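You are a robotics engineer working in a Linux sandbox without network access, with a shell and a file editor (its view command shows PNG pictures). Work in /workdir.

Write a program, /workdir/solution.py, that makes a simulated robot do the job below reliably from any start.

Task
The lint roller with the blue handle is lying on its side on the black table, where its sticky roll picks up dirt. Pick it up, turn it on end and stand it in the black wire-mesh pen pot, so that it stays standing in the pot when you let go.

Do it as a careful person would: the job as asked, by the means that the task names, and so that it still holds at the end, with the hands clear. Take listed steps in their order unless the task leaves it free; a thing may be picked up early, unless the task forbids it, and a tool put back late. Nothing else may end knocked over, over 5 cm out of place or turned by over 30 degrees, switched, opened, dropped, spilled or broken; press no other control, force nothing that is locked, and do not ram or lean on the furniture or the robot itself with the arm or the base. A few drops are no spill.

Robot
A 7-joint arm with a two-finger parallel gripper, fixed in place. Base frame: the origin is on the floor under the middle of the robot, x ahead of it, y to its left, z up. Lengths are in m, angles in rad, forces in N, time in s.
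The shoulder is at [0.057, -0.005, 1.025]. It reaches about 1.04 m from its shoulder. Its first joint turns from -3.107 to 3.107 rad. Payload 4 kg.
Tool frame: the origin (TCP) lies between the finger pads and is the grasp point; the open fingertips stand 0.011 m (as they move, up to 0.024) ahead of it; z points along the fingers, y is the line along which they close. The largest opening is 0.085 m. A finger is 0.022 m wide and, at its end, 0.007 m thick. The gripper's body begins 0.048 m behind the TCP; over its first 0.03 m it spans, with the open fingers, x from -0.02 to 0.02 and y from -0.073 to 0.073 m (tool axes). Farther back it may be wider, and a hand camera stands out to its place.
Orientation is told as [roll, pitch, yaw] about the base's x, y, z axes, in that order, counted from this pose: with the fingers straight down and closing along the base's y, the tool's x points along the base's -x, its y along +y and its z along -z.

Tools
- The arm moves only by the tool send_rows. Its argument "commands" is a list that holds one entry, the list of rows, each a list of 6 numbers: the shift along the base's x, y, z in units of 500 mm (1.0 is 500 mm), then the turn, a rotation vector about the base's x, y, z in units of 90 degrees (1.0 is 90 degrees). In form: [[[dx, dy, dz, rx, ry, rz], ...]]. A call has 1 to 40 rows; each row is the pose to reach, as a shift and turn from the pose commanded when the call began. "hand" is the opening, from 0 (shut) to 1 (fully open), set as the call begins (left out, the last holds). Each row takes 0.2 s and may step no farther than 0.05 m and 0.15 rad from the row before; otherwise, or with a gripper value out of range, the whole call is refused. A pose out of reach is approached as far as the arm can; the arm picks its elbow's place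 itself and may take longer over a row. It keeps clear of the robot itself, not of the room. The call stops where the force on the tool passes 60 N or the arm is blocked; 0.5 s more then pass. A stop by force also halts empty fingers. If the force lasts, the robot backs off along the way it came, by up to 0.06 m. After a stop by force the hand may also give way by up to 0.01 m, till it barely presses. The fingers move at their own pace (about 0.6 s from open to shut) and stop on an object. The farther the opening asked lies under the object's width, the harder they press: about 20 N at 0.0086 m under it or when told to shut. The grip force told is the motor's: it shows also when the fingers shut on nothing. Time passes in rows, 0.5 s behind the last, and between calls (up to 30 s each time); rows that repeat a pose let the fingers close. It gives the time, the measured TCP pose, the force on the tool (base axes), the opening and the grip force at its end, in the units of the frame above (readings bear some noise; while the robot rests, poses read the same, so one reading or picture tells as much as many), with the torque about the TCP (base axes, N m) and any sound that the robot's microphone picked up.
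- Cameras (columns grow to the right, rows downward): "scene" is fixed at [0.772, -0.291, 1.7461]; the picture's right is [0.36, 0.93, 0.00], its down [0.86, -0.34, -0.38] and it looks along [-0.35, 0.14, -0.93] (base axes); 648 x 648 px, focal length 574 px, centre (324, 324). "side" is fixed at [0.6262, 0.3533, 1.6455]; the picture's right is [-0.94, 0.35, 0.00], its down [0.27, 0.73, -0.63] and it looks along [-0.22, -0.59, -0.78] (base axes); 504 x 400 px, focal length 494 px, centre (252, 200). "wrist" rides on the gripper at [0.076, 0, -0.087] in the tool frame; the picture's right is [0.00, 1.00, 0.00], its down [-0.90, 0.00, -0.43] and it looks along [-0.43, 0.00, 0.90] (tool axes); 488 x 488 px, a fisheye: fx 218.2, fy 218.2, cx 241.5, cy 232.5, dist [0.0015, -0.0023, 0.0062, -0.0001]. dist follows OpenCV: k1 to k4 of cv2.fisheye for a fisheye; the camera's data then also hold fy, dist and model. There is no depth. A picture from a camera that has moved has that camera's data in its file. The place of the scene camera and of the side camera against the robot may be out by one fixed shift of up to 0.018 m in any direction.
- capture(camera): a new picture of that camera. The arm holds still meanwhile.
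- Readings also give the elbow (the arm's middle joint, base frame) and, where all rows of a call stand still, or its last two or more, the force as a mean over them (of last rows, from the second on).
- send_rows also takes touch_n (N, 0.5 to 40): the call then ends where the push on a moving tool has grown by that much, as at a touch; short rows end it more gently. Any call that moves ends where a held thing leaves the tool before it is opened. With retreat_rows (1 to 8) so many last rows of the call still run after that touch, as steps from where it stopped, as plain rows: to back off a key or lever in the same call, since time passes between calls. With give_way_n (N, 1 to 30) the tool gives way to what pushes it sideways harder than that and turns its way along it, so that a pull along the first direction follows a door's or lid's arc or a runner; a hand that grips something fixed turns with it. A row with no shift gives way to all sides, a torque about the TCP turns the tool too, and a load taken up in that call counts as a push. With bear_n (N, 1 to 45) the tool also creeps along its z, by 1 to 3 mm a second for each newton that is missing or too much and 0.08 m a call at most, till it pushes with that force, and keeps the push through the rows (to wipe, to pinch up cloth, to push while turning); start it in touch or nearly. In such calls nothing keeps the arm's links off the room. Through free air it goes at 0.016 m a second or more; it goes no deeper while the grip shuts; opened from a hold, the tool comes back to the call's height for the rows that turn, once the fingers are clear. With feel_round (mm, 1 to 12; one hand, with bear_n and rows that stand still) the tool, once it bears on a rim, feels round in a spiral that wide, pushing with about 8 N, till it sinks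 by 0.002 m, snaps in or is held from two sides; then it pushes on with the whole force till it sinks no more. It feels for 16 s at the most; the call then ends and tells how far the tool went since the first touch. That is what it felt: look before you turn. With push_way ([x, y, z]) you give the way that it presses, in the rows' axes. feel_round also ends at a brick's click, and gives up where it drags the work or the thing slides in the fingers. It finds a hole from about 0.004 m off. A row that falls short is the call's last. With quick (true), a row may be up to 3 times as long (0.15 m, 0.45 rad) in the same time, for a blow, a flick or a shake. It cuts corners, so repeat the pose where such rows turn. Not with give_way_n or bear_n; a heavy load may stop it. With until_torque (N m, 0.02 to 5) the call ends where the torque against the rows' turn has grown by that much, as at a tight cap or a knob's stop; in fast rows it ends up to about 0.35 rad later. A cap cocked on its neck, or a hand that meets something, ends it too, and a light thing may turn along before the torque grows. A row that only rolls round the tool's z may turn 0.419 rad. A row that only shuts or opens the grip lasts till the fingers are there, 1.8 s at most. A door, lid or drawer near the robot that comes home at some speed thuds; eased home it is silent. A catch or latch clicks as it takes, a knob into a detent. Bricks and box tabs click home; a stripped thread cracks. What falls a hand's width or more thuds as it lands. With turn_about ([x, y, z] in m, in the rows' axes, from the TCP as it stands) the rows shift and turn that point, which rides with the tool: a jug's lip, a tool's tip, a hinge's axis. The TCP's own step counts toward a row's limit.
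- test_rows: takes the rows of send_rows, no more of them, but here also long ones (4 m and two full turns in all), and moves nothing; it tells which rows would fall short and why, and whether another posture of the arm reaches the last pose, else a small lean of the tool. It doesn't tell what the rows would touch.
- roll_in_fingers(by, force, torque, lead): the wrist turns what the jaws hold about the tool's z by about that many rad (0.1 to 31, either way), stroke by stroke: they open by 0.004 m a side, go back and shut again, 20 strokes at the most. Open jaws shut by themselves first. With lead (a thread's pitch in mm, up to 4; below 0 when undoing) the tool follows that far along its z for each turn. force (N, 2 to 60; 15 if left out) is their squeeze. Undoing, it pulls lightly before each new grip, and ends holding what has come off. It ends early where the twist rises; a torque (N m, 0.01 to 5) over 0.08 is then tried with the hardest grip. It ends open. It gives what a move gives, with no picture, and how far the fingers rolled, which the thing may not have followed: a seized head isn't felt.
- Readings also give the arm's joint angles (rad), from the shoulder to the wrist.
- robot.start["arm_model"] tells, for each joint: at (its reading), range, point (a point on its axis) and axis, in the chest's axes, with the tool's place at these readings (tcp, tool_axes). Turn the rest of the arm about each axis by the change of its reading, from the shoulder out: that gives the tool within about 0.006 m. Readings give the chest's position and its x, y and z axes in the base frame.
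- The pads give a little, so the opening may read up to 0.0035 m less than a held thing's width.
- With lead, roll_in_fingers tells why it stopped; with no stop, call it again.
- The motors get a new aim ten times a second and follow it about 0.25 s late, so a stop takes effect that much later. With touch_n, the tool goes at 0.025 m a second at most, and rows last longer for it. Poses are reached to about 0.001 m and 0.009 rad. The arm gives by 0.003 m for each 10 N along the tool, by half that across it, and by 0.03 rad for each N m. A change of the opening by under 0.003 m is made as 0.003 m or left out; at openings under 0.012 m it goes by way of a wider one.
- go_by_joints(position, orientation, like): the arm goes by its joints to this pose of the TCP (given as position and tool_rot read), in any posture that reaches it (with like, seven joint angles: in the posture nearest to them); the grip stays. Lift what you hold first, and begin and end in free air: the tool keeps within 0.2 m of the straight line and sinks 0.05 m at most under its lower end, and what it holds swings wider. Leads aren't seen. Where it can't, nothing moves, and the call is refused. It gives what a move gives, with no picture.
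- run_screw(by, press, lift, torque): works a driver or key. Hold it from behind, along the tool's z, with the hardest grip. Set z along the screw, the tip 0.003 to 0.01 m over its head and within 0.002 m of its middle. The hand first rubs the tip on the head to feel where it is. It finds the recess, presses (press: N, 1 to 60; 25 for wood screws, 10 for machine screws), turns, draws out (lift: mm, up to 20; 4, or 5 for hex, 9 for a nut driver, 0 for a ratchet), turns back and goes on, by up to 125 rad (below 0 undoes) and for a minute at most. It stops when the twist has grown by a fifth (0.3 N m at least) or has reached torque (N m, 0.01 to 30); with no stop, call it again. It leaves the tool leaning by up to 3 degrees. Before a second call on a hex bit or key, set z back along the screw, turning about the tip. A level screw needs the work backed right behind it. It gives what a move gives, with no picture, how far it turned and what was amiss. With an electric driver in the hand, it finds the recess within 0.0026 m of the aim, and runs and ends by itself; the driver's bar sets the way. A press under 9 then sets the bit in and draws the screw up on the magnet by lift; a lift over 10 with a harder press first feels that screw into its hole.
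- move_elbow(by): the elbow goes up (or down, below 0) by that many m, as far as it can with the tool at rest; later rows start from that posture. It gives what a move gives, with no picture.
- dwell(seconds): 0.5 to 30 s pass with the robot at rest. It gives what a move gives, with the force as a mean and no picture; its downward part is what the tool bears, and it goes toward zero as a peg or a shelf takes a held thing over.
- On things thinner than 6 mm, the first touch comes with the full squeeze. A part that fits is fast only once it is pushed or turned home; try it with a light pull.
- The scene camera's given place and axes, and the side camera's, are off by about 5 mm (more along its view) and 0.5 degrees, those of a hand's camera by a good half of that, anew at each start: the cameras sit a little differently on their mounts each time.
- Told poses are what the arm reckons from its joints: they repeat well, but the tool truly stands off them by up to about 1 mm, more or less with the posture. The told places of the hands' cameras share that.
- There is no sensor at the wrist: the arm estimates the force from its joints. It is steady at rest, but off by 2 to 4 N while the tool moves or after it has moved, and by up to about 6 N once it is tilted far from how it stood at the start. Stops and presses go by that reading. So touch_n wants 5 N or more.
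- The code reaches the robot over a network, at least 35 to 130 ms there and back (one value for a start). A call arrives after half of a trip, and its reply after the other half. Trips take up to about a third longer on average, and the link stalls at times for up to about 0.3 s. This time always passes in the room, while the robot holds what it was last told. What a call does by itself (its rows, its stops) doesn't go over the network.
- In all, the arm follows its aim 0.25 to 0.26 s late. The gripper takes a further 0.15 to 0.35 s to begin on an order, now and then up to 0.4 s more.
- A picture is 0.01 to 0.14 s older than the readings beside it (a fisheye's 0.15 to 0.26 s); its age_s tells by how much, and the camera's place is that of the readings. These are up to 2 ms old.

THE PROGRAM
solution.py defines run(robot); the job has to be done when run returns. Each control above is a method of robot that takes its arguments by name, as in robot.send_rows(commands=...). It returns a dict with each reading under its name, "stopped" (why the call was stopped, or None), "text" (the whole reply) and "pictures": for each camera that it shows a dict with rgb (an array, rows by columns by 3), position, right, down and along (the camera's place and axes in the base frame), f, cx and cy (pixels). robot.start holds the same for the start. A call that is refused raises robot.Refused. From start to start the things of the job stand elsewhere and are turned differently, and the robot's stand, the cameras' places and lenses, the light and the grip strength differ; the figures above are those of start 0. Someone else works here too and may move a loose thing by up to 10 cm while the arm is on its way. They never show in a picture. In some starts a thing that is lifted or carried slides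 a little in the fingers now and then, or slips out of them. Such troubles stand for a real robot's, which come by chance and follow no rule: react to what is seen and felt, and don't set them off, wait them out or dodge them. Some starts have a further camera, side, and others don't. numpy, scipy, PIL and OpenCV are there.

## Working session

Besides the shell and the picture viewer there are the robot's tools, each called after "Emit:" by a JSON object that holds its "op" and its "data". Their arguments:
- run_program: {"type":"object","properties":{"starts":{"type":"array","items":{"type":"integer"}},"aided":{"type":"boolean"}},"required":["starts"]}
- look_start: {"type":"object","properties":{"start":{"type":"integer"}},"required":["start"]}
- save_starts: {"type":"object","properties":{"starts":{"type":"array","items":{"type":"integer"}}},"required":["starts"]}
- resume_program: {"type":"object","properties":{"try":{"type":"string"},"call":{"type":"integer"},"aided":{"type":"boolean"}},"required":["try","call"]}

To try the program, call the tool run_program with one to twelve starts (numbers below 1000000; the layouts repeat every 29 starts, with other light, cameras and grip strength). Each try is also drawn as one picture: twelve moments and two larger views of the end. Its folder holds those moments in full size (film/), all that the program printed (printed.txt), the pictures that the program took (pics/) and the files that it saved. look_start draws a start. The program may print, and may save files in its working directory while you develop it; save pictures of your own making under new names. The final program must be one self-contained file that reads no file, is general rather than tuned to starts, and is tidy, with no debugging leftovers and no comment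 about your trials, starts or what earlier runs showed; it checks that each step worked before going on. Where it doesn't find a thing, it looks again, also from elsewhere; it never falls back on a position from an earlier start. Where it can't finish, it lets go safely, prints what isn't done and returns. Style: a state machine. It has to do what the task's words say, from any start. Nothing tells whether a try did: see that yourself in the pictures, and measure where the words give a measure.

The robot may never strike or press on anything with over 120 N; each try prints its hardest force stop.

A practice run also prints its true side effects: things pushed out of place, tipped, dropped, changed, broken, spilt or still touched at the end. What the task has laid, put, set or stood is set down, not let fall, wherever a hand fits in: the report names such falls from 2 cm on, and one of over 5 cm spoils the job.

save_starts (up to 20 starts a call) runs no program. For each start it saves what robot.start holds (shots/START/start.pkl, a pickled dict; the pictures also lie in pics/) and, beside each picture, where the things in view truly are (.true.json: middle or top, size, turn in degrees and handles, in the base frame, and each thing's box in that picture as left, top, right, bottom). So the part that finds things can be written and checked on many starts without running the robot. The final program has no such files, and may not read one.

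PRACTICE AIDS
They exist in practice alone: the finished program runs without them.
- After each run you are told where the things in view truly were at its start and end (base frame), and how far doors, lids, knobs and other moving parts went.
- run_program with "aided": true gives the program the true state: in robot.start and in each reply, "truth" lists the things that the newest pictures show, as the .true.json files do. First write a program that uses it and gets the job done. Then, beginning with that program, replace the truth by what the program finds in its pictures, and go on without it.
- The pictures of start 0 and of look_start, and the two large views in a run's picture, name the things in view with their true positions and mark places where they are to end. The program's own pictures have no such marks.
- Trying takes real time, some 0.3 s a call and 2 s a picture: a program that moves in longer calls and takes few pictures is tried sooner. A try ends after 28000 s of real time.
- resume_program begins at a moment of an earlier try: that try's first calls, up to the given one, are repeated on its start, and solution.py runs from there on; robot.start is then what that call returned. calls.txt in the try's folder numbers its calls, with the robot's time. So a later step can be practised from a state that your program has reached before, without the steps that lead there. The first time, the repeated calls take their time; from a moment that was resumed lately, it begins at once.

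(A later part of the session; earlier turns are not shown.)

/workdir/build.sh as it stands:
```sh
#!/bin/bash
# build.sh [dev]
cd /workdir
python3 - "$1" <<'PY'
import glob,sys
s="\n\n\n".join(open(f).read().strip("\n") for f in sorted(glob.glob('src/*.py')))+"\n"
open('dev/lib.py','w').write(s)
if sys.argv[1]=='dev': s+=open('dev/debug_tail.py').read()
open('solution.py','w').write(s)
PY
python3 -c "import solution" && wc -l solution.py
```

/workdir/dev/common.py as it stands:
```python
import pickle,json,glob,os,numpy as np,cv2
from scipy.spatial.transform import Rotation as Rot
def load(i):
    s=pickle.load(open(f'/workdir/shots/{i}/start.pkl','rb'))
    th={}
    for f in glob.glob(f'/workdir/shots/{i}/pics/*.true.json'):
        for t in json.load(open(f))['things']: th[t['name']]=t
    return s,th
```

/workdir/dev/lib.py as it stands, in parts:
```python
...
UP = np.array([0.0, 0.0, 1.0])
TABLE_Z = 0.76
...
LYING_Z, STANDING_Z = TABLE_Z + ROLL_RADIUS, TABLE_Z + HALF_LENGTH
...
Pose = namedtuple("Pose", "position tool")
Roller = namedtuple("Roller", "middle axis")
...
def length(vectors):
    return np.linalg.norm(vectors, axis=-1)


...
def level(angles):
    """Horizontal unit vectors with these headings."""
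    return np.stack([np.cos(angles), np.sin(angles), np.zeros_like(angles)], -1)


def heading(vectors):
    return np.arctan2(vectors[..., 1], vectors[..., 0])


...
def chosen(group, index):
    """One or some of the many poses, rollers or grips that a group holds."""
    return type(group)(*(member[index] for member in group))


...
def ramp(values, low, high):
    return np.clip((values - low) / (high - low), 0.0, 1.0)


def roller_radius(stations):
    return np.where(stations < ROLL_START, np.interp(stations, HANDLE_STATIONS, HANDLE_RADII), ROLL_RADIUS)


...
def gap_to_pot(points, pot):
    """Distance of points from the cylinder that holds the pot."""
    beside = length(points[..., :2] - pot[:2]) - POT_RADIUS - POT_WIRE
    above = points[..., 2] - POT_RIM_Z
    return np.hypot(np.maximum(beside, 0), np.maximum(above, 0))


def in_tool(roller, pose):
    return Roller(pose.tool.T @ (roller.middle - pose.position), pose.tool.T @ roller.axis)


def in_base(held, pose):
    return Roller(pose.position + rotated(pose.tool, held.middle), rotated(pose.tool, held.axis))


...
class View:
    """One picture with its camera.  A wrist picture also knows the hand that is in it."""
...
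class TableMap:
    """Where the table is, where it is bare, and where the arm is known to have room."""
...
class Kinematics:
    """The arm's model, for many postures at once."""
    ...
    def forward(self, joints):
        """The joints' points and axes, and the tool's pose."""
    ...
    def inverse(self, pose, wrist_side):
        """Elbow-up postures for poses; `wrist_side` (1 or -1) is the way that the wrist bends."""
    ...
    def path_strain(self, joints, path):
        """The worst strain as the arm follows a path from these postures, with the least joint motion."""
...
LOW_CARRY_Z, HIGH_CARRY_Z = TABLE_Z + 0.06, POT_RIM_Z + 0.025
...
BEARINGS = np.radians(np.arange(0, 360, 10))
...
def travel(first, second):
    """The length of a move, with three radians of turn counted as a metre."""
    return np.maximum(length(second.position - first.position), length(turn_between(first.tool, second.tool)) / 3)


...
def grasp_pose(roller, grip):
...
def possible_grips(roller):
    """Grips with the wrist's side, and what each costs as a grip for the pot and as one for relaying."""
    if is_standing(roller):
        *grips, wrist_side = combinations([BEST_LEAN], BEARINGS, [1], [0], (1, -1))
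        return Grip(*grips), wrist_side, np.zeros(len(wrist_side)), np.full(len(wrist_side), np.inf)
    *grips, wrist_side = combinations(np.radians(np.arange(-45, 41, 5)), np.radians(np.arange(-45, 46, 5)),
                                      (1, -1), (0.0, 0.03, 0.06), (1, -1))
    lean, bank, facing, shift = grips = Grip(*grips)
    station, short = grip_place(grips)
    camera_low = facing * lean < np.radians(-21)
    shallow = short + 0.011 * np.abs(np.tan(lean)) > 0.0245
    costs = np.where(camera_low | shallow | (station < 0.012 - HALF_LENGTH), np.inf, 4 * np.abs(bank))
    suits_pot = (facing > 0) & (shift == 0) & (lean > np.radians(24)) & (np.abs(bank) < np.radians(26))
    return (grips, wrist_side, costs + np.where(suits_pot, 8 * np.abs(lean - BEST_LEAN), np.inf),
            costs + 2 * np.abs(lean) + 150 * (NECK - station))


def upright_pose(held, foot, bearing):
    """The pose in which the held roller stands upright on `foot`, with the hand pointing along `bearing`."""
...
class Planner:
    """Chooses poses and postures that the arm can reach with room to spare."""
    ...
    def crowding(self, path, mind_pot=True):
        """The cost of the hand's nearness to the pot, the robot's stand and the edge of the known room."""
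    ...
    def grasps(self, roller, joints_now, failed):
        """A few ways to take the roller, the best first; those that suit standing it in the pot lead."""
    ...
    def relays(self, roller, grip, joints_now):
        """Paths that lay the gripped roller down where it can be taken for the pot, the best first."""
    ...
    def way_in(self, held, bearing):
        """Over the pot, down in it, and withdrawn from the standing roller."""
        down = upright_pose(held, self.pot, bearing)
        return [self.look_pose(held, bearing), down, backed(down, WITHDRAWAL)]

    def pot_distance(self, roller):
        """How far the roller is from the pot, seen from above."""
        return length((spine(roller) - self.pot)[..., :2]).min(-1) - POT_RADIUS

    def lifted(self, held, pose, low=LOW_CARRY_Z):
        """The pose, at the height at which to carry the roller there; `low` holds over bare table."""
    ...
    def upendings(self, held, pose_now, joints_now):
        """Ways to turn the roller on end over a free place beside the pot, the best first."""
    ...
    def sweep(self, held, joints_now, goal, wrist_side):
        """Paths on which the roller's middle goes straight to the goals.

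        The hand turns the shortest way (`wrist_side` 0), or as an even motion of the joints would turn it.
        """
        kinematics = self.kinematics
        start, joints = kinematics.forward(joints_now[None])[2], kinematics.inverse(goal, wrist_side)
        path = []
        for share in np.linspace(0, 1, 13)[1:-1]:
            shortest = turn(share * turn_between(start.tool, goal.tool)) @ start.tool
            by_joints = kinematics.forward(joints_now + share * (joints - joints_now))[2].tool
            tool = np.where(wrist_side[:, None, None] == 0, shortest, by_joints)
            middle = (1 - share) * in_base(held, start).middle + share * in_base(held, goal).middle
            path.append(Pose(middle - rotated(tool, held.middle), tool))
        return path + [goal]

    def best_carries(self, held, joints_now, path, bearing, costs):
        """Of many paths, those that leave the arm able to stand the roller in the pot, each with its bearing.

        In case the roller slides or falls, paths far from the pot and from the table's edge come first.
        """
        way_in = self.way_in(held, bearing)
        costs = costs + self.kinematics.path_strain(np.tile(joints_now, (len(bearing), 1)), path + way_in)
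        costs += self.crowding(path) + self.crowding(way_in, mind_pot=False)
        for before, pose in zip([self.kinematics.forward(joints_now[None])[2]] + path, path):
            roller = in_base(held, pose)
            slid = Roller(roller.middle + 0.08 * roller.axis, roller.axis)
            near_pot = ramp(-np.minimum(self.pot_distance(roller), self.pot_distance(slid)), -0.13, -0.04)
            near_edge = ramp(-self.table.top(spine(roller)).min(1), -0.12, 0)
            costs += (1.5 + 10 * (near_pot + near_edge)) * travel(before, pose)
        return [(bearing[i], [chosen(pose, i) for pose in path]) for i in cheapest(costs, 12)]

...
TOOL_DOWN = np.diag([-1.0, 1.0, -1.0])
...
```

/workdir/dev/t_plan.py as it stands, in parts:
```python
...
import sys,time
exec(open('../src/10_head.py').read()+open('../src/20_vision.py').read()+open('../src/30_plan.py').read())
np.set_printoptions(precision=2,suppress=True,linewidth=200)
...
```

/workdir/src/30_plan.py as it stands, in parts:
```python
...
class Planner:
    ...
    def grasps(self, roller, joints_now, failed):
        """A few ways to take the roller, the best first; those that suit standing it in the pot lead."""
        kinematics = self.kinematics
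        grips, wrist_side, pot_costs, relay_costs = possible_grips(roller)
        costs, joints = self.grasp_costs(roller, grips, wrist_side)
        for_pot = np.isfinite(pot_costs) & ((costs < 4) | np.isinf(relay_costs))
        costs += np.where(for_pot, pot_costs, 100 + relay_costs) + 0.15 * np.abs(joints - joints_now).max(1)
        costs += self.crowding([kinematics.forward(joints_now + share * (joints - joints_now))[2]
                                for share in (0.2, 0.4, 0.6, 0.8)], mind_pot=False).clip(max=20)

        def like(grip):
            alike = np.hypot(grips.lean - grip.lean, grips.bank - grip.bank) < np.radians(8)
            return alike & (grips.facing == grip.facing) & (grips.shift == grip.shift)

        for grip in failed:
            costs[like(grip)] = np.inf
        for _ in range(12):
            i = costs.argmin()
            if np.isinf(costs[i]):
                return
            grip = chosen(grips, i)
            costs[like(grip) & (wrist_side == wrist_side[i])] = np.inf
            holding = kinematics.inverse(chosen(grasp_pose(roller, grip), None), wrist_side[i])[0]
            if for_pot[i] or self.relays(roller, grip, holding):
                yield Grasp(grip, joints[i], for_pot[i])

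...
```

```bash
cd /workdir && cp -r src src_v6 && cat > dev/t_tilt.py <<'E'
from common import *
import sys,time
from multiprocessing import Pool
exec(open(sys.argv[3] if len(sys.argv)>3 else 'lib.py').read())
np.set_printoptions(precision=2,suppress=True,linewidth=200)
mode=sys.argv[1];N=int(sys.argv[2])
def tilt(p): return abs(np.degrees(np.arcsin(p.tool[2,1])))
def solve(pl,K,r,q):
    out='';st={}
    for rnd in range(3):
        G=next(pl.grasps(r,q,[]),None)
        if G is None: return out+'NOGRASP',st
        gp=grasp_pose(r,G.grip);side=np.sign(G.joints[5]);held=in_tool(r,gp)
        if G.for_pot:
            up=pl.lifted(held,gp);q=K.inverse(chosen(up,None),side)[0]
            if abs(q[5])<0.5: q=G.joints
            cs=pl.upendings(held,up,q)
            if cs:
                path=[up]+cs[0][1];sp=[travel(a,b) for a,b in zip(path,path[1:])]
                st.update(travel=sum(sp),tilt=max(map(tilt,path)),tilted=sum(a for a,p in zip(sp,path) if tilt(p)>18),near=min(pl.pot_distance(in_base(held,p)) for p in path[1:]))
            return out+('pot' if cs else 'NOCARRY'),st
        q=K.inverse(chosen(gp,None),side)[0]
        rs=pl.relays(r,G.grip,q);r2=in_base(held,rs[0][-1]);out+='rel '
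        if rs[0][0].position[2]-gp.position[2]>0.04: st['high']=tilt(gp)
        r=Roller(np.append(r2.middle[:2],LYING_Z),level(heading(r2.axis)))
    return out+'LOOP',st
def work(i):
    s,th=load(i);rng=np.random.default_rng(i);res=[]
    hand=Pose(np.array(s['position']),Rot.from_euler('xyz',s['tool_rot']).as_matrix()@TOOL_DOWN)
    views=[View(cam,p,hand if cam=='wrist' else None,s['grip_width']) for cam,p in s['pictures'].items() if cam!='side']
    tr=th['lint roller'];r0=Roller(np.array(tr['centre']),level(np.radians(tr['yaw'])));P0=np.array(th['pen pot']['centre']);P0[2]=TABLE_Z
    K=Kinematics(s);pl=Planner(K);pl.table=TableMap(views,r0,P0,hand);pl.pot_doubt=0.006
    for attempt in range(300):
        if len(res)>=N: break
        r,P=r0,P0;d=rng.uniform(0.04,0.1)*level(np.array(rng.uniform(0,6.283)))
        if mode=='roller': r=Roller(r0.middle+d,level(heading(r0.axis)+rng.uniform(-.4,.4)))
        elif mode=='pot': P=P0+d
        elif mode=='drop':
            c=r0.middle+rng.uniform(0,1)*(P0-r0.middle)+d;r=Roller(np.append(c[:2],LYING_Z),level(np.array(rng.uniform(0,6.283))))
        pts=r.middle+np.linspace(-.108,.108,30)[:,None]*r.axis
        gap=(gap_to_pot(pts,P)-roller_radius(np.linspace(-.108,.108,30))).min()
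        if mode!='as' and (gap<0.0 or pl.table.top(pts).min()<0.02 or pl.table.top(P[None])[0]<0.02): continue
        pl.pot=P;t=time.time();o,st=solve(pl,K,r,np.array(s['joint angles']))
        dd=P-r.middle
        res.append((i,o,'gap %.3f along %.2f across %.2f dist %.2f'%(gap,dd@r.axis,np.cross(r.axis,dd)[2],length((r.middle-K.shoulder)[:2])),time.time()-t,st))
    return res
with Pool(2) as Pl: R=sum(Pl.map(work,range(29),1),[])
print(Counter(r[1] for r in R),'time max %.1f'%max(r[3] for r in R))
S=[r[4] for r in R if 'tilt' in r[4]]
for k in ('travel','tilt','tilted','near'): print(k,np.percentile([s[k] for s in S],[10,50,75,90,100]))
print('share tilt>18: %.2f'%np.mean([s['tilt']>18 for s in S]))
if mode=='as': print(' '.join('%d:%s%s/T%.0f'%(r[0],'R' if 'rel' in r[1] else '','(high %.0f)'%r[4]['high'] if 'high' in r[4] else '',r[4].get('tilt',-1)) for r in R))
for r in R:
    if not r[1].endswith('pot'): print(*r[:3])
E
cp dev/lib.py dev/lib_old.py
python3 - <<'E'
p='src/30_plan.py';s=open(p).read()
s=s.replace("(np.abs(bank) < np.radians(26))","(np.abs(bank) < np.radians(16))")
old=s[s.index("        The hand turns the shortest way (`wrist_side` 0)"):s.index("            middle = (1 - share) * in_base(held, start).middle")]
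new='''        The hand yaws and pitches evenly (`wrist_side` 0), or turns as an even motion of the joints would turn it.
        """
        kinematics = self.kinematics
        start, joints = kinematics.forward(joints_now[None])[2], kinematics.inverse(goal, wrist_side)
        first, last = (Rotation.from_matrix(pose.tool).as_euler("ZXY") for pose in (start, goal))
        change = (last - first + np.pi) % (2 * np.pi) - np.pi
        path = []
        for share in np.linspace(0, 1, 13)[1:-1]:
            evenly = Rotation.from_euler("ZXY", first + share * change).as_matrix()
            by_joints = kinematics.forward(joints_now + share * (joints - joints_now))[2].tool
            tool = np.where(wrist_side[:, None, None] == 0, evenly, by_joints)
'''
s=s.replace(old,new)
s=s.replace('''        In case the roller slides or falls, paths far from the pot and from the table's edge come first.
''','''        In case the roller slides or falls, paths far from the pot and from the table's edge come first,
        and those that keep the hand from banking: between slanted pads it would swing aside and roll away.
''')
s=s.replace('''            costs += (1.5 + 10 * (near_pot + near_edge)) * travel(before, pose)
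''','''            banked = ramp(np.abs(pose.tool[:, 2, 1]), 0.17, 0.4)
            costs += (1.5 + 10 * (near_pot + near_edge + banked)) * travel(before, pose)
''')
open(p,'w').write(s)
E
./build.sh dev; cd dev; export OMP_NUM_THREADS=1; echo OLD; timeout 250 python3 t_tilt.py as 1 lib_old.py; echo NEW; timeout 250 python3 t_tilt.py as 1
```

```text
1510 solution.py
OLD
Counter({'pot': 15, 'rel pot': 14}) time max 1.2
travel [0.57 0.6  0.9  1.02 1.29]
tilt [ 3.82 15.37 42.31 47.67 56.72]
tilted [0.   0.   0.56 0.73 0.81]
near [0.12 0.12 0.12 0.15 0.17]
share tilt>18: 0.48
0:/T6 1:/T15 2:R/T44 3:/T51 4:/T25 5:R(high 20)/T45 6:/T12 7:R/T1 8:R/T43 9:/T22 10:/T25 11:R/T3 12:R/T9 13:/T22 14:/T57 15:/T42 16:R/T10 17:/T20 18:/T5 19:R/T5 20:R/T4 21:R/T2 22:R/T7 23:/T56 24:R/T8 25:/T47 26:/T25 27:R/T12 28:R/T6
NEW
Counter({'rel pot': 17, 'pot': 12}) time max 1.4
travel [0.57 0.64 0.79 1.01 1.17]
tilt [ 0.    4.1  10.28 15.73 55.64]
tilted [0.   0.   0.   0.02 0.68]
near [0.12 0.12 0.14 0.15 0.17]
share tilt>18: 0.10
0:/T0 1:/T15 2:R/T4 3:R/T0 4:R(high 10)/T9 5:R(high 20)/T0 6:/T5 7:R/T0 8:R/T0 9:/T8 10:R/T0 11:R/T0 12:R/T0 13:/T19 14:/T53 15:/T15 16:R/T10 17:/T15 18:/T5 19:R/T0 20:R/T0 21:R/T0 22:R/T0 23:/T56 24:R/T5 25:/T15 26:/T0 27:R/T10 28:R/T0
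```

```bash
cd /workdir/dev && cat > t_why.py <<'E'
from common import *
import sys
exec(open('lib.py').read())
np.set_printoptions(precision=2,suppress=True,linewidth=200)
for i in map(int,sys.argv[1:]):
    s,th=load(i)
    hand=Pose(np.array(s['position']),Rot.from_euler('xyz',s['tool_rot']).as_matrix()@TOOL_DOWN)
    views=[View(cam,p,hand if cam=='wrist' else None,s['grip_width']) for cam,p in s['pictures'].items() if cam!='side']
    tr=th['lint roller'];r=Roller(np.array(tr['centre']),level(np.radians(tr['yaw'])));P=np.array(th['pen pot']['centre']);P[2]=TABLE_Z
    K=Kinematics(s);pl=Planner(K);pl.table=TableMap(views,r,P,hand);pl.pot=P;pl.pot_doubt=0.005
    G=next(pl.grasps(r,np.array(s['joint angles']),[]));gp=grasp_pose(r,G.grip);side=np.sign(G.joints[5]);held=in_tool(r,gp)
    up=pl.lifted(held,gp);q=K.inverse(chosen(up,None),side)[0]
    print(i,'q',q,'hover q',G.joints,'limits',K.limits[:,1])
    opts=pl.upendings(held,up,q)
    print([(int(np.degrees(b)),int(max(abs(np.degrees(np.arcsin(p.tool[2,1]))) for p in path))) for b,path in opts])
    bearing=BEARINGS;place=P+0.16*level(heading(up.position-P))+0*bearing[:,None]
    goal=upright_pose(held,place+(HIGH_CARRY_Z-TABLE_Z)*UP,bearing)
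    path=[pl.lifted(held,p) for p in pl.sweep(held,q,goal,0*bearing)]+[goal];wi=pl.way_in(held,bearing)
    Q=np.tile(q,(36,1))
    print(' strain path',K.path_strain(Q,path));print(' strain all',K.path_strain(Q,path+wi));print(' crowd',pl.crowding(path)+pl.crowding(wi,False))
E
python3 t_why.py 14 23
```

```text
14 q [-0.45  0.84 -0.    1.37  2.36 -0.67 -1.72] hover q [-0.53  0.64 -0.    1.41  2.45 -0.83 -1.78] limits [3.05 2.2  3.05 2.53 3.05 2.04 3.05]
[(290, 52), (280, 55), (280, 56), (290, 53), (270, 59), (290, 56), (270, 57), (290, 60), (280, 64), (280, 59), (300, 49), (290, 62)]
 strain path [inf inf inf inf inf inf inf inf inf inf inf inf inf inf inf inf inf inf inf inf inf inf inf inf inf inf inf inf inf inf inf inf inf inf inf inf]
 strain all [inf inf inf inf inf inf inf inf inf inf inf inf inf inf inf inf inf inf inf inf inf inf inf inf inf inf inf inf inf inf inf inf inf inf inf inf]
 crowd [2.47 0.95 0.1  0.   0.   0.   0.   0.   0.   0.   0.   0.   0.   0.77 1.56 2.75 4.13 5.41 6.36 6.2  5.47 5.25 4.24 3.08 1.58 0.47 0.   0.   0.   0.   0.   0.36 1.45  inf  inf  inf]
23 q [-0.24  0.78 -0.    1.53  2.31 -0.42 -1.89] hover q [-0.3   0.54 -0.    1.6   2.49 -0.58 -2.05] limits [3.05 2.2  3.05 2.53 3.05 2.04 3.05]
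[(80, 8), (90, 5), (70, 11), (100, 7), (59, 15), (90, 10), (80, 22), (70, 22), (80, 13), (100, 7), (70, 17), (59, 24)]
 strain path [inf inf inf inf inf inf inf inf inf inf inf inf inf inf inf inf inf inf inf inf inf inf inf inf inf inf inf inf inf inf inf inf inf inf inf inf]
 strain all [inf inf inf inf inf inf inf inf inf inf inf inf inf inf inf inf inf inf inf inf inf inf inf inf inf inf inf inf inf inf inf inf inf inf inf inf]
 crowd [ 0.02  0.    0.    0.    0.02  0.15  0.3   0.41  0.54  0.76  1.06  2.9   7.02 10.62 14.33 17.26 19.82 21.7  22.79 23.47 24.16 24.06 23.64 22.8  20.77 18.8  16.48 14.   10.89  8.01  5.31  3.91  2.53
  1.09  0.13  0.1 ]
```

```bash
cd /workdir/dev && cat > t_why.py <<'E'
from common import *
import sys
exec(open('lib.py').read())
np.set_printoptions(precision=1,suppress=True,linewidth=200)
for i in map(int,sys.argv[1:]):
    s,th=load(i)
    hand=Pose(np.array(s['position']),Rot.from_euler('xyz',s['tool_rot']).as_matrix()@TOOL_DOWN)
    views=[View(cam,p,hand if cam=='wrist' else None,s['grip_width']) for cam,p in s['pictures'].items() if cam!='side']
    tr=th['lint roller'];r=Roller(np.array(tr['centre']),level(np.radians(tr['yaw'])));P=np.array(th['pen pot']['centre']);P[2]=TABLE_Z
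    K=Kinematics(s);pl=Planner(K);pl.table=TableMap(views,r,P,hand);pl.pot=P;pl.pot_doubt=0.005
    G=next(pl.grasps(r,np.array(s['joint angles']),[]));gp=grasp_pose(r,G.grip);side=np.sign(G.joints[5]);held=in_tool(r,gp)
    if not G.for_pot: continue
    up=pl.lifted(held,gp)
    for sd in (side,-side):
        q=K.inverse(chosen(up,None),sd)[0];opts=pl.upendings(held,up,q)
        print(i,'chosen' if sd==side else 'other ','q',q[4:],[(int(np.degrees(b)),int(max(abs(np.degrees(np.arcsin(p.tool[2,1]))) for p in path)),round(float(sum(travel(a,b) for a,b in zip([up]+path,path))),2)) for b,path in opts[:2]])
E
OMP_NUM_THREADS=1 python3 t_why.py 0 1 6 9 13 14 15 17 18 23 25 26
```

```text
0 chosen q [-0.7  1.1  1.7] [(260, 0, 0.59), (270, 0, 0.61)]
0 other  q [ 2.5 -1.1 -1.4] [(300, 56, 0.88), (300, 49, 0.85)]
1 chosen q [ 0.5  1.  -1.7] [(350, 13, 0.59), (340, 13, 0.6)]
1 other  q [-2.7 -1.   1.5] [(330, 61, 0.86), (330, 60, 0.83)]
6 chosen q [-0.6  1.3  1.8] [(300, 4, 0.62), (310, 4, 0.64)]
6 other  q [ 2.5 -1.3 -1.3] [(20, 50, 0.9), (29, 48, 0.91)]
9 chosen q [-0.8  0.8  1.5] [(310, 7, 0.8), (310, 0, 0.83)]
9 other  q [ 2.4 -0.8 -1.6] [(310, 52, 0.88), (310, 55, 0.92)]
13 chosen q [-0.5  0.9  0.9] [(310, 18, 0.73), (300, 15, 0.7)]
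13 other  q [ 2.6 -0.9 -2.2] [(340, 60, 0.98), (330, 64, 1.0)]
14 chosen q [ 2.4 -0.7 -1.7] [(290, 52, 0.86), (280, 55, 0.87)]
14 other  q [-0.8  0.7  1.4] [(239, 0, 0.6), (260, 0, 0.65)]
15 chosen q [-0.8  0.7  1.9] [(110, 13, 1.09), (110, 13, 1.09)]
15 other  q [ 2.3 -0.7 -1.2] [(350, 49, 0.76), (350, 53, 0.78)]
17 chosen q [ 0.6  0.9 -2.2] [(70, 13, 0.57), (80, 13, 0.56)]
17 other  q [-2.5 -0.9  0.9] [(50, 43, 0.69), (50, 47, 0.73)]
18 chosen q [-0.6  1.5  1.9] [(260, 4, 0.56), (270, 4, 0.57)]
18 other  q [ 2.5 -1.5 -1.3] [(310, 51, 0.83), (320, 44, 0.77)]
23 chosen q [ 2.3 -0.4 -1.9] [(80, 8, 1.16), (90, 5, 1.17)]
23 other  q [-0.8  0.4  1.2] [(50, 0, 1.07), (59, 0, 1.02)]
25 chosen q [-0.7  1.4  2.2] [(330, 13, 0.64), (340, 9, 0.74)]
25 other  q [ 2.5 -1.4 -0.9] [(340, 50, 0.74), (340, 51, 0.78)]
26 chosen q [ 0.1  0.3 -0.1] [(70, 0, 0.9), (59, 0, 0.95)]
26 other  q [-3.  -0.3  3. ] []
```

```bash
cd /workdir && python3 - <<'E'
p='src/30_plan.py';s=open(p).read()
s=s.replace('''        for_pot = np.isfinite(pot_costs) & ((costs < 4) | np.isinf(relay_costs))
''','''        for_pot = np.isfinite(pot_costs) & ((costs < 4) | np.isinf(relay_costs))
        pot_costs += np.maximum(np.abs(joints[:, 4]) - 1.0, 0) * 2  # A wrist rolled far over cannot upend evenly.
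''')
open(p,'w').write(s)
E
./build.sh dev; cd dev; export OMP_NUM_THREADS=1; timeout 100 python3 t_tilt.py as 1; for m in roller drop; do echo == $m; timeout 230 python3 t_tilt.py $m 8; done
```

```text
1511 solution.py
Counter({'rel pot': 17, 'pot': 12}) time max 1.4
travel [0.57 0.62 0.73 1.03 1.17]
tilt [ 0.    0.02  9.02 15.   18.66]
tilted [0.   0.   0.   0.   0.12]
near [0.12 0.12 0.14 0.15 0.17]
share tilt>18: 0.03
0:/T0 1:/T15 2:R/T4 3:R/T0 4:R(high 10)/T9 5:R(high 20)/T0 6:/T5 7:R/T0 8:R/T0 9:/T8 10:R/T0 11:R/T0 12:R/T0 13:/T19 14:/T0 15:/T15 16:R/T10 17:/T15 18:/T5 19:R/T0 20:R/T0 21:R/T0 22:R/T0 23:/T0 24:R/T5 25:/T15 26:/T0 27:R/T10 28:R/T0
== roller
Counter({'rel pot': 119, 'pot': 113}) time max 1.4
travel [0.57 0.62 0.77 0.95 1.23]
tilt [ 0.    0.01  9.99 15.   30.05]
tilted [0.   0.   0.   0.   0.46]
near [0.11 0.12 0.13 0.15 0.19]
share tilt>18: 0.00
== drop
Counter({'pot': 136, 'rel pot': 90, 'NOGRASP': 6}) time max 1.4
travel [0.57 0.61 0.73 0.82 1.21]
tilt [ 0.    0.02 10.   15.   26.41]
tilted [0.   0.   0.   0.   0.44]
near [0.07 0.12 0.12 0.14 0.2 ]
share tilt>18: 0.00
5 NOGRASP gap 0.002 along -0.04 across -0.06 dist 0.60
6 NOGRASP gap 0.004 along -0.06 across 0.06 dist 0.56
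13 NOGRASP gap 0.025 along -0.05 across -0.08 dist 0.67
14 NOGRASP gap 0.014 along -0.06 across 0.07 dist 0.43
16 NOGRASP gap 0.017 along -0.07 across -0.07 dist 0.67
21 NOGRASP gap 0.000 along -0.07 across 0.06 dist 0.50
```

```bash
cd /workdir/dev; export OMP_NUM_THREADS=1; echo == pot; timeout 180 python3 t_tilt.py pot 8; for m in drop pot; do echo == OLD $m; timeout 190 python3 t_tilt.py $m 8 lib_old.py; done
```

```text
== pot
Counter({'rel pot': 131, 'pot': 99, 'NOGRASP': 2}) time max 3.3
travel [0.57 0.62 0.76 0.95 1.22]
tilt [ 0.    0.01  6.04 15.   23.31]
tilted [0.   0.   0.   0.   0.32]
near [0.11 0.12 0.13 0.15 0.18]
share tilt>18: 0.01
6 NOGRASP gap 0.033 along -0.13 across 0.08 dist 0.71
13 NOGRASP gap 0.012 along -0.13 across 0.06 dist 0.84
== OLD drop
Counter({'pot': 151, 'rel pot': 75, 'NOGRASP': 6}) time max 1.4
travel [0.57 0.63 0.81 1.07 1.51]
tilt [ 3.32 14.83 25.   45.29 62.25]
tilted [0.   0.   0.32 0.69 0.97]
near [0.07 0.12 0.12 0.13 0.2 ]
share tilt>18: 0.38
5 NOGRASP gap 0.002 along -0.04 across -0.06 dist 0.60
6 NOGRASP gap 0.004 along -0.06 across 0.06 dist 0.56
13 NOGRASP gap 0.025 along -0.05 across -0.08 dist 0.67
14 NOGRASP gap 0.014 along -0.06 across 0.07 dist 0.43
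16 NOGRASP gap 0.017 along -0.07 across -0.07 dist 0.67
21 NOGRASP gap 0.000 along -0.07 across 0.06 dist 0.50
== OLD pot
Counter({'pot': 122, 'rel pot': 108, 'NOGRASP': 2}) time max 3.3
travel [0.56 0.62 0.85 1.07 1.33]
tilt [ 3.32 14.55 26.14 49.14 62.31]
tilted [0.   0.   0.43 0.73 0.84]
near [0.11 0.12 0.12 0.14 0.2 ]
share tilt>18: 0.43
6 NOGRASP gap 0.033 along -0.13 across 0.08 dist 0.71
13 NOGRASP gap 0.012 along -0.13 across 0.06 dist 0.84
```

Emit:
{"op": "run_program", "data": {"starts": [294,323,322,329,304,313,316,305,315,303,307,320]}}

```text
start 294: the program ran to its end; ended at 101 s after 61 calls; force stops 0; side effects: none; picture: runs/028_start294/film.png
truly, at the start (base frame, m): lint roller middle [0.82, 0.087, 0.786], turned 104.0 degrees; pen pot middle [0.639, -0.111, 0.809], turned 13.0 degrees
truly, at the end (base frame, m): lint roller middle [0.639, -0.111, 0.872], turned 110.0 degrees; pen pot middle [0.639, -0.111, 0.809], turned 13.0 degrees; sticky roll middle [0.639, -0.111, 0.818], turned to 4.9 degrees (shut 0.0, open 360.0); wave transfer middle [0.765, 0.145, 0.76], its own corners [[0.719, 0.199, 0.76], [0.711, 0.099, 0.76], [0.811, 0.091, 0.76], [0.819, 0.19, 0.76]], 100% lying open; flower transfer middle [0.77, 0.27, 0.76], its own corners [[0.715, 0.314, 0.76], [0.726, 0.215, 0.76], [0.825, 0.225, 0.76], [0.815, 0.325, 0.76]], 100% lying open
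truly, parts that move: sticky roll turns from 0 (shut) to 360 (open) degrees: 0 at the start, 0 to 6.1 on the way, 4.9 at the end
Done: the lint roller stands in the pen pot.
surv appr insp insp appr insp take rela lay_ appr insp take lift upen carr alig alig lowe seat rele veri t 101.2

start 323: the program ran to its end; ended at 92 s after 61 calls; force stops 0; side effects: none; picture: runs/028_start323/film.png
truly, at the start (base frame, m): lint roller middle [0.82, 0.087, 0.786], turned 104.0 degrees; pen pot middle [0.639, -0.111, 0.809], turned 13.0 degrees
truly, at the end (base frame, m): lint roller middle [0.638, -0.11, 0.872], turned 92.0 degrees; pen pot middle [0.639, -0.111, 0.809], turned 13.0 degrees; sticky roll middle [0.638, -0.11, 0.818], turned to -12.7 degrees (shut 0.0, open 360.0); wave transfer middle [0.765, 0.145, 0.76], its own corners [[0.72, 0.199, 0.76], [0.711, 0.1, 0.76], [0.81, 0.091, 0.76], [0.82, 0.19, 0.76]], 100% lying open; flower transfer middle [0.77, 0.27, 0.76], its own corners [[0.715, 0.314, 0.76], [0.726, 0.215, 0.76], [0.825, 0.225, 0.76], [0.815, 0.325, 0.76]], 100% lying open
truly, parts that move: sticky roll turns from 0 (shut) to 360 (open) degrees: 0 at the start, -13.3 to 0 on the way, -12.7 at the end
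Done: the lint roller stands in the pen pot.
surv appr insp insp appr insp take rela lay_ appr insp take lift upen carr alig alig lowe seat rele veri t 91.7

start 322: the program ran to its end; ended at 130 s after 72 calls; force stops 0; side effects: none; picture: runs/028_start322/film.png
truly, at the start (base frame, m): lint roller middle [0.718, 0.111, 0.786], turned 116.0 degrees; pen pot middle [0.299, 0.227, 0.809], turned -106.0 degrees
truly, at the end (base frame, m): lint roller middle [0.298, 0.23, 0.872], turned 62.0 degrees; pen pot middle [0.299, 0.227, 0.809], turned -106.0 degrees; sticky roll middle [0.298, 0.23, 0.818], turned to -38.7 degrees (shut 0.0, open 360.0); wave transfer middle [0.565, 0.345, 0.76], its own corners [[0.52, 0.399, 0.76], [0.511, 0.3, 0.76], [0.61, 0.291, 0.76], [0.619, 0.39, 0.76]], 100% lying open
truly, parts that move: sticky roll turns from 0 (shut) to 360 (open) degrees: 0 at the start, -61.2 to 0 on the way, -38.7 at the end
Done: the lint roller stands in the pen pot.
surv appr insp insp take rela reco surv appr insp take lift reco surv appr insp take lift upen carr alig lowe seat rele veri t 129.8

start 329: the program ran to its end; ended at 99 s after 53 calls; force stops 0; side effects: none; picture: runs/028_start329/film.png
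truly, at the start (base frame, m): lint roller middle [0.692, 0.11, 0.786], turned 139.0 degrees; pen pot middle [0.461, -0.099, 0.809], turned -38.0 degrees
truly, at the end (base frame, m): lint roller middle [0.459, -0.102, 0.872], turned 83.0 degrees; pen pot middle [0.461, -0.099, 0.809], turned -38.0 degrees; sticky roll middle [0.459, -0.102, 0.818], turned to -2.7 degrees (shut 0.0, open 360.0); wave transfer middle [0.765, 0.145, 0.76], its own corners [[0.72, 0.199, 0.76], [0.711, 0.099, 0.76], [0.81, 0.091, 0.76], [0.819, 0.19, 0.76]], 100% lying open
truly, parts that move: sticky roll turns from 0 (shut) to 360 (open) degrees: 0 at the start, -2.7 to 0 on the way, -2.7 at the end
Done: the lint roller stands in the pen pot.
surv appr insp insp take rela lay_ appr insp take lift upen carr alig lowe seat rele veri t 99.1

start 304: the program ran to its end; ended at 62 s after 36 calls; force stops 0; side effects: none; picture: runs/028_start304/film.png
truly, at the start (base frame, m): lint roller middle [0.762, -0.159, 0.786], turned 24.0 degrees; pen pot middle [0.449, -0.119, 0.809], turned 127.0 degrees
truly, at the end (base frame, m): lint roller middle [0.449, -0.122, 0.872], turned -175.0 degrees; pen pot middle [0.449, -0.119, 0.809], turned 127.0 degrees; sticky roll middle [0.449, -0.122, 0.818], turned to -0.4 degrees (shut 0.0, open 360.0); wave transfer middle [0.715, 0.195, 0.76], its own corners [[0.67, 0.249, 0.76], [0.661, 0.149, 0.76], [0.76, 0.141, 0.76], [0.769, 0.24, 0.76]], 100% lying open
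truly, parts that move: sticky roll turns from 0 (shut) to 360 (open) degrees: 0 at the start, -0.4 to 0 on the way, -0.4 at the end
Done: the lint roller stands in the pen pot.
surv appr insp insp take lift upen carr alig lowe seat rele veri t 62.0

start 313: the program ran to its end; ended at 126 s after 84 calls; force stops 0; side effects: none; picture: runs/028_start313/film.png
truly, at the start (base frame, m): lint roller middle [0.774, -0.059, 0.786], turned 18.0 degrees; pen pot middle [0.702, 0.212, 0.809], turned 95.0 degrees
truly, at the end (base frame, m): lint roller middle [0.702, 0.213, 0.872], turned -162.0 degrees; pen pot middle [0.702, 0.212, 0.809], turned 95.0 degrees; sticky roll middle [0.702, 0.213, 0.818], turned to -13.0 degrees (shut 0.0, open 360.0); wave transfer middle [0.815, 0.195, 0.76], its own corners [[0.77, 0.249, 0.76], [0.761, 0.149, 0.76], [0.86, 0.141, 0.76], [0.869, 0.24, 0.76]], 100% lying open; flower transfer middle [0.82, 0.32, 0.76], its own corners [[0.765, 0.364, 0.76], [0.776, 0.265, 0.76], [0.875, 0.275, 0.76], [0.865, 0.375, 0.76]], 100% lying open; blank fabric patch middle [0.935, 0.265, 0.761], its own corners [[0.892, 0.307, 0.761], [0.898, 0.217, 0.761], [0.978, 0.223, 0.761], [0.972, 0.312, 0.761]], 100% lying open
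truly, parts that move: sticky roll turns from 0 (shut) to 360 (open) degrees: 0 at the start, -15.9 to 0 on the way, -13 at the end
Done: the lint roller stands in the pen pot.
surv appr insp insp take lift upen reco surv appr insp take lift upen reco surv appr insp take lift upen carr alig alig lowe seat rele veri t 126.3

start 316: the program ran to its end; ended at 74 s after 43 calls; force stops 0; side effects: none; picture: runs/028_start316/film.png
truly, at the start (base frame, m): lint roller middle [0.794, 0.065, 0.786], turned 3.0 degrees; pen pot middle [0.58, -0.113, 0.809], turned -15.0 degrees
truly, at the end (base frame, m): lint roller middle [0.58, -0.113, 0.872], turned 105.0 degrees; pen pot middle [0.58, -0.113, 0.809], turned -15.0 degrees; sticky roll middle [0.58, -0.113, 0.818], turned to 0.5 degrees (shut 0.0, open 360.0); wave transfer middle [0.765, 0.145, 0.76], its own corners [[0.72, 0.199, 0.76], [0.711, 0.099, 0.76], [0.81, 0.091, 0.76], [0.819, 0.19, 0.76]], 100% lying open
truly, parts that move: sticky roll turns from 0 (shut) to 360 (open) degrees: 0 at the start, -4.8 to 0.5 on the way, 0.5 at the end
Done: the lint roller stands in the pen pot.
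surv appr insp insp appr insp take lift upen carr alig alig lowe seat rele veri t 73.6

start 305: the program ran to its end; ended at 64 s after 38 calls; force stops 0; side effects: none; picture: runs/028_start305/film.png
truly, at the start (base frame, m): lint roller middle [0.715, 0.214, 0.786], turned 75.0 degrees; pen pot middle [0.263, 0.228, 0.809], turned 70.0 degrees
truly, at the end (base frame, m): lint roller middle [0.261, 0.231, 0.872], turned -75.0 degrees; pen pot middle [0.263, 0.228, 0.809], turned 70.0 degrees; sticky roll middle [0.261, 0.231, 0.818], turned to -2.7 degrees (shut 0.0, open 360.0); wave transfer middle [0.565, 0.345, 0.76], its own corners [[0.52, 0.399, 0.76], [0.511, 0.299, 0.76], [0.611, 0.291, 0.76], [0.619, 0.39, 0.76]], 100% lying open
truly, parts that move: sticky roll turns from 0 (shut) to 360 (open) degrees: 0 at the start, -2.7 to 1.5 on the way, -2.7 at the end
Done: the lint roller stands in the pen pot.
surv appr insp insp appr insp take lift upen carr alig lowe seat rele veri t 63.8

start 315: the program ran to its end; ended at 71 s after 42 calls; force stops 0; side effects: none; picture: runs/028_start315/film.png
truly, at the start (base frame, m): lint roller middle [0.739, 0.043, 0.786], turned 97.0 degrees; pen pot middle [0.51, 0.135, 0.809], turned -152.0 degrees
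truly, at the end (base frame, m): lint roller middle [0.51, 0.136, 0.872], turned -32.0 degrees; pen pot middle [0.51, 0.135, 0.809], turned -152.0 degrees; sticky roll middle [0.51, 0.136, 0.818], turned to 0.9 degrees (shut 0.0, open 360.0); wave transfer middle [0.765, 0.145, 0.76], its own corners [[0.72, 0.199, 0.76], [0.711, 0.099, 0.76], [0.81, 0.091, 0.76], [0.819, 0.19, 0.76]], 100% lying open
truly, parts that move: sticky roll turns from 0 (shut) to 360 (open) degrees: 0 at the start, -0.8 to 0.9 on the way, 0.9 at the end
Done: the lint roller stands in the pen pot.
surv appr insp insp appr insp take lift upen carr alig alig lowe seat rele veri t 70.8

start 303: the program ran to its end; ended at 65 s after 39 calls; force stops 0; side effects: none; picture: runs/028_start303/film.png
truly, at the start (base frame, m): lint roller middle [0.885, 0.154, 0.786], turned 42.0 degrees; pen pot middle [0.652, 0.118, 0.809], turned -28.0 degrees
truly, at the end (base frame, m): lint roller middle [0.651, 0.12, 0.872], turned 95.0 degrees; pen pot middle [0.652, 0.118, 0.809], turned -28.0 degrees; sticky roll middle [0.651, 0.12, 0.818], turned to 1.1 degrees (shut 0.0, open 360.0); wave transfer middle [0.765, 0.195, 0.76], its own corners [[0.72, 0.249, 0.76], [0.711, 0.149, 0.76], [0.81, 0.141, 0.76], [0.819, 0.24, 0.76]], 100% lying open; flower transfer middle [0.77, 0.32, 0.76], its own corners [[0.715, 0.364, 0.76], [0.726, 0.265, 0.76], [0.825, 0.275, 0.76], [0.815, 0.375, 0.76]], 100% lying open; blank fabric patch middle [0.885, 0.265, 0.761], its own corners [[0.842, 0.307, 0.761], [0.848, 0.217, 0.761], [0.928, 0.223, 0.761], [0.922, 0.312, 0.761]], 100% lying open
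truly, parts that move: sticky roll turns from 0 (shut) to 360 (open) degrees: 0 at the start, -0.1 to 1.1 on the way, 1.1 at the end
Done: the lint roller stands in the pen pot.
surv appr insp insp take lift upen carr alig alig lowe seat rele veri t 65.2

start 307: the program ran to its end; ended at 99 s after 55 calls; force stops 0; side effects: none; picture: runs/028_start307/film.png
truly, at the start (base frame, m): lint roller middle [0.687, -0.063, 0.786], turned -92.0 degrees; pen pot middle [0.478, -0.008, 0.809], turned 115.0 degrees
truly, at the end (base frame, m): lint roller middle [0.477, -0.004, 0.872], turned -97.0 degrees; pen pot middle [0.478, -0.008, 0.809], turned 115.0 degrees; sticky roll middle [0.477, -0.004, 0.818], turned to 0.2 degrees (shut 0.0, open 360.0)
truly, parts that move: sticky roll turns from 0 (shut) to 360 (open) degrees: 0 at the start, -0.5 to 0.2 on the way, 0.2 at the end
Done: the lint roller stands in the pen pot.
surv appr insp insp take lift reco surv appr insp take lift upen carr alig alig lowe seat rele veri t 98.4

start 320: the program ran to its end; ended at 87 s after 55 calls; force stops 0; side effects: none; picture: runs/028_start320/film.png
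truly, at the start (base frame, m): lint roller middle [-0.042, -0.753, 0.786], turned -167.0 degrees; pen pot middle [0.201, -0.471, 0.809], turned -50.0 degrees
truly, at the end (base frame, m): lint roller middle [0.203, -0.47, 0.872], turned 125.0 degrees; pen pot middle [0.201, -0.471, 0.809], turned -50.0 degrees; sticky roll middle [0.203, -0.47, 0.818], turned to 66.9 degrees (shut 0.0, open 360.0); wave transfer middle [0.195, -0.615, 0.76], its own corners [[0.249, -0.57, 0.76], [0.149, -0.561, 0.76], [0.141, -0.661, 0.76], [0.24, -0.669, 0.76]], 100% lying open; flower transfer middle [0.32, -0.62, 0.76], its own corners [[0.364, -0.565, 0.76], [0.265, -0.576, 0.76], [0.275, -0.675, 0.76], [0.375, -0.665, 0.76]], 100% lying open; blank fabric patch middle [0.265, -0.735, 0.761], its own corners [[0.307, -0.692, 0.761], [0.217, -0.698, 0.761], [0.223, -0.778, 0.761], [0.312, -0.772, 0.761]], 100% lying open
truly, parts that move: sticky roll turns from 0 (shut) to 360 (open) degrees: 0.1 at the start, 0.1 to 67 on the way, 66.9 at the end
Done: the lint roller stands in the pen pot.
surv appr insp insp take lift upen reco surv appr insp take lift upen carr alig lowe seat rele veri t 87.0
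```

```bash
cd /workdir && rm -rf src_v7 && cp -r src src_v7 && python3 dev/landings2.py | grep '^028'
```

```text
028:307 LIFT lean 35 bank 0 row 6/6 h 6 lateral 1 turn 1 
028:322 LIFT lean 35 bank 0 row 6/6 h 6 lateral 0 turn -1 
028:322 RELA lean 0 bank -25 row 8/14 h 7 lateral 14 turn -25 
028:313 UPEN lean 35 bank 0 row 16/27 h 12 lateral 1 turn -39 
028:313 UPEN lean 35 bank 0 row 18/19 h 23 lateral 0 turn 23 standing
028:320 UPEN lean 35 bank 15 row 19/28 h 21 lateral 0 turn 167 standing
```

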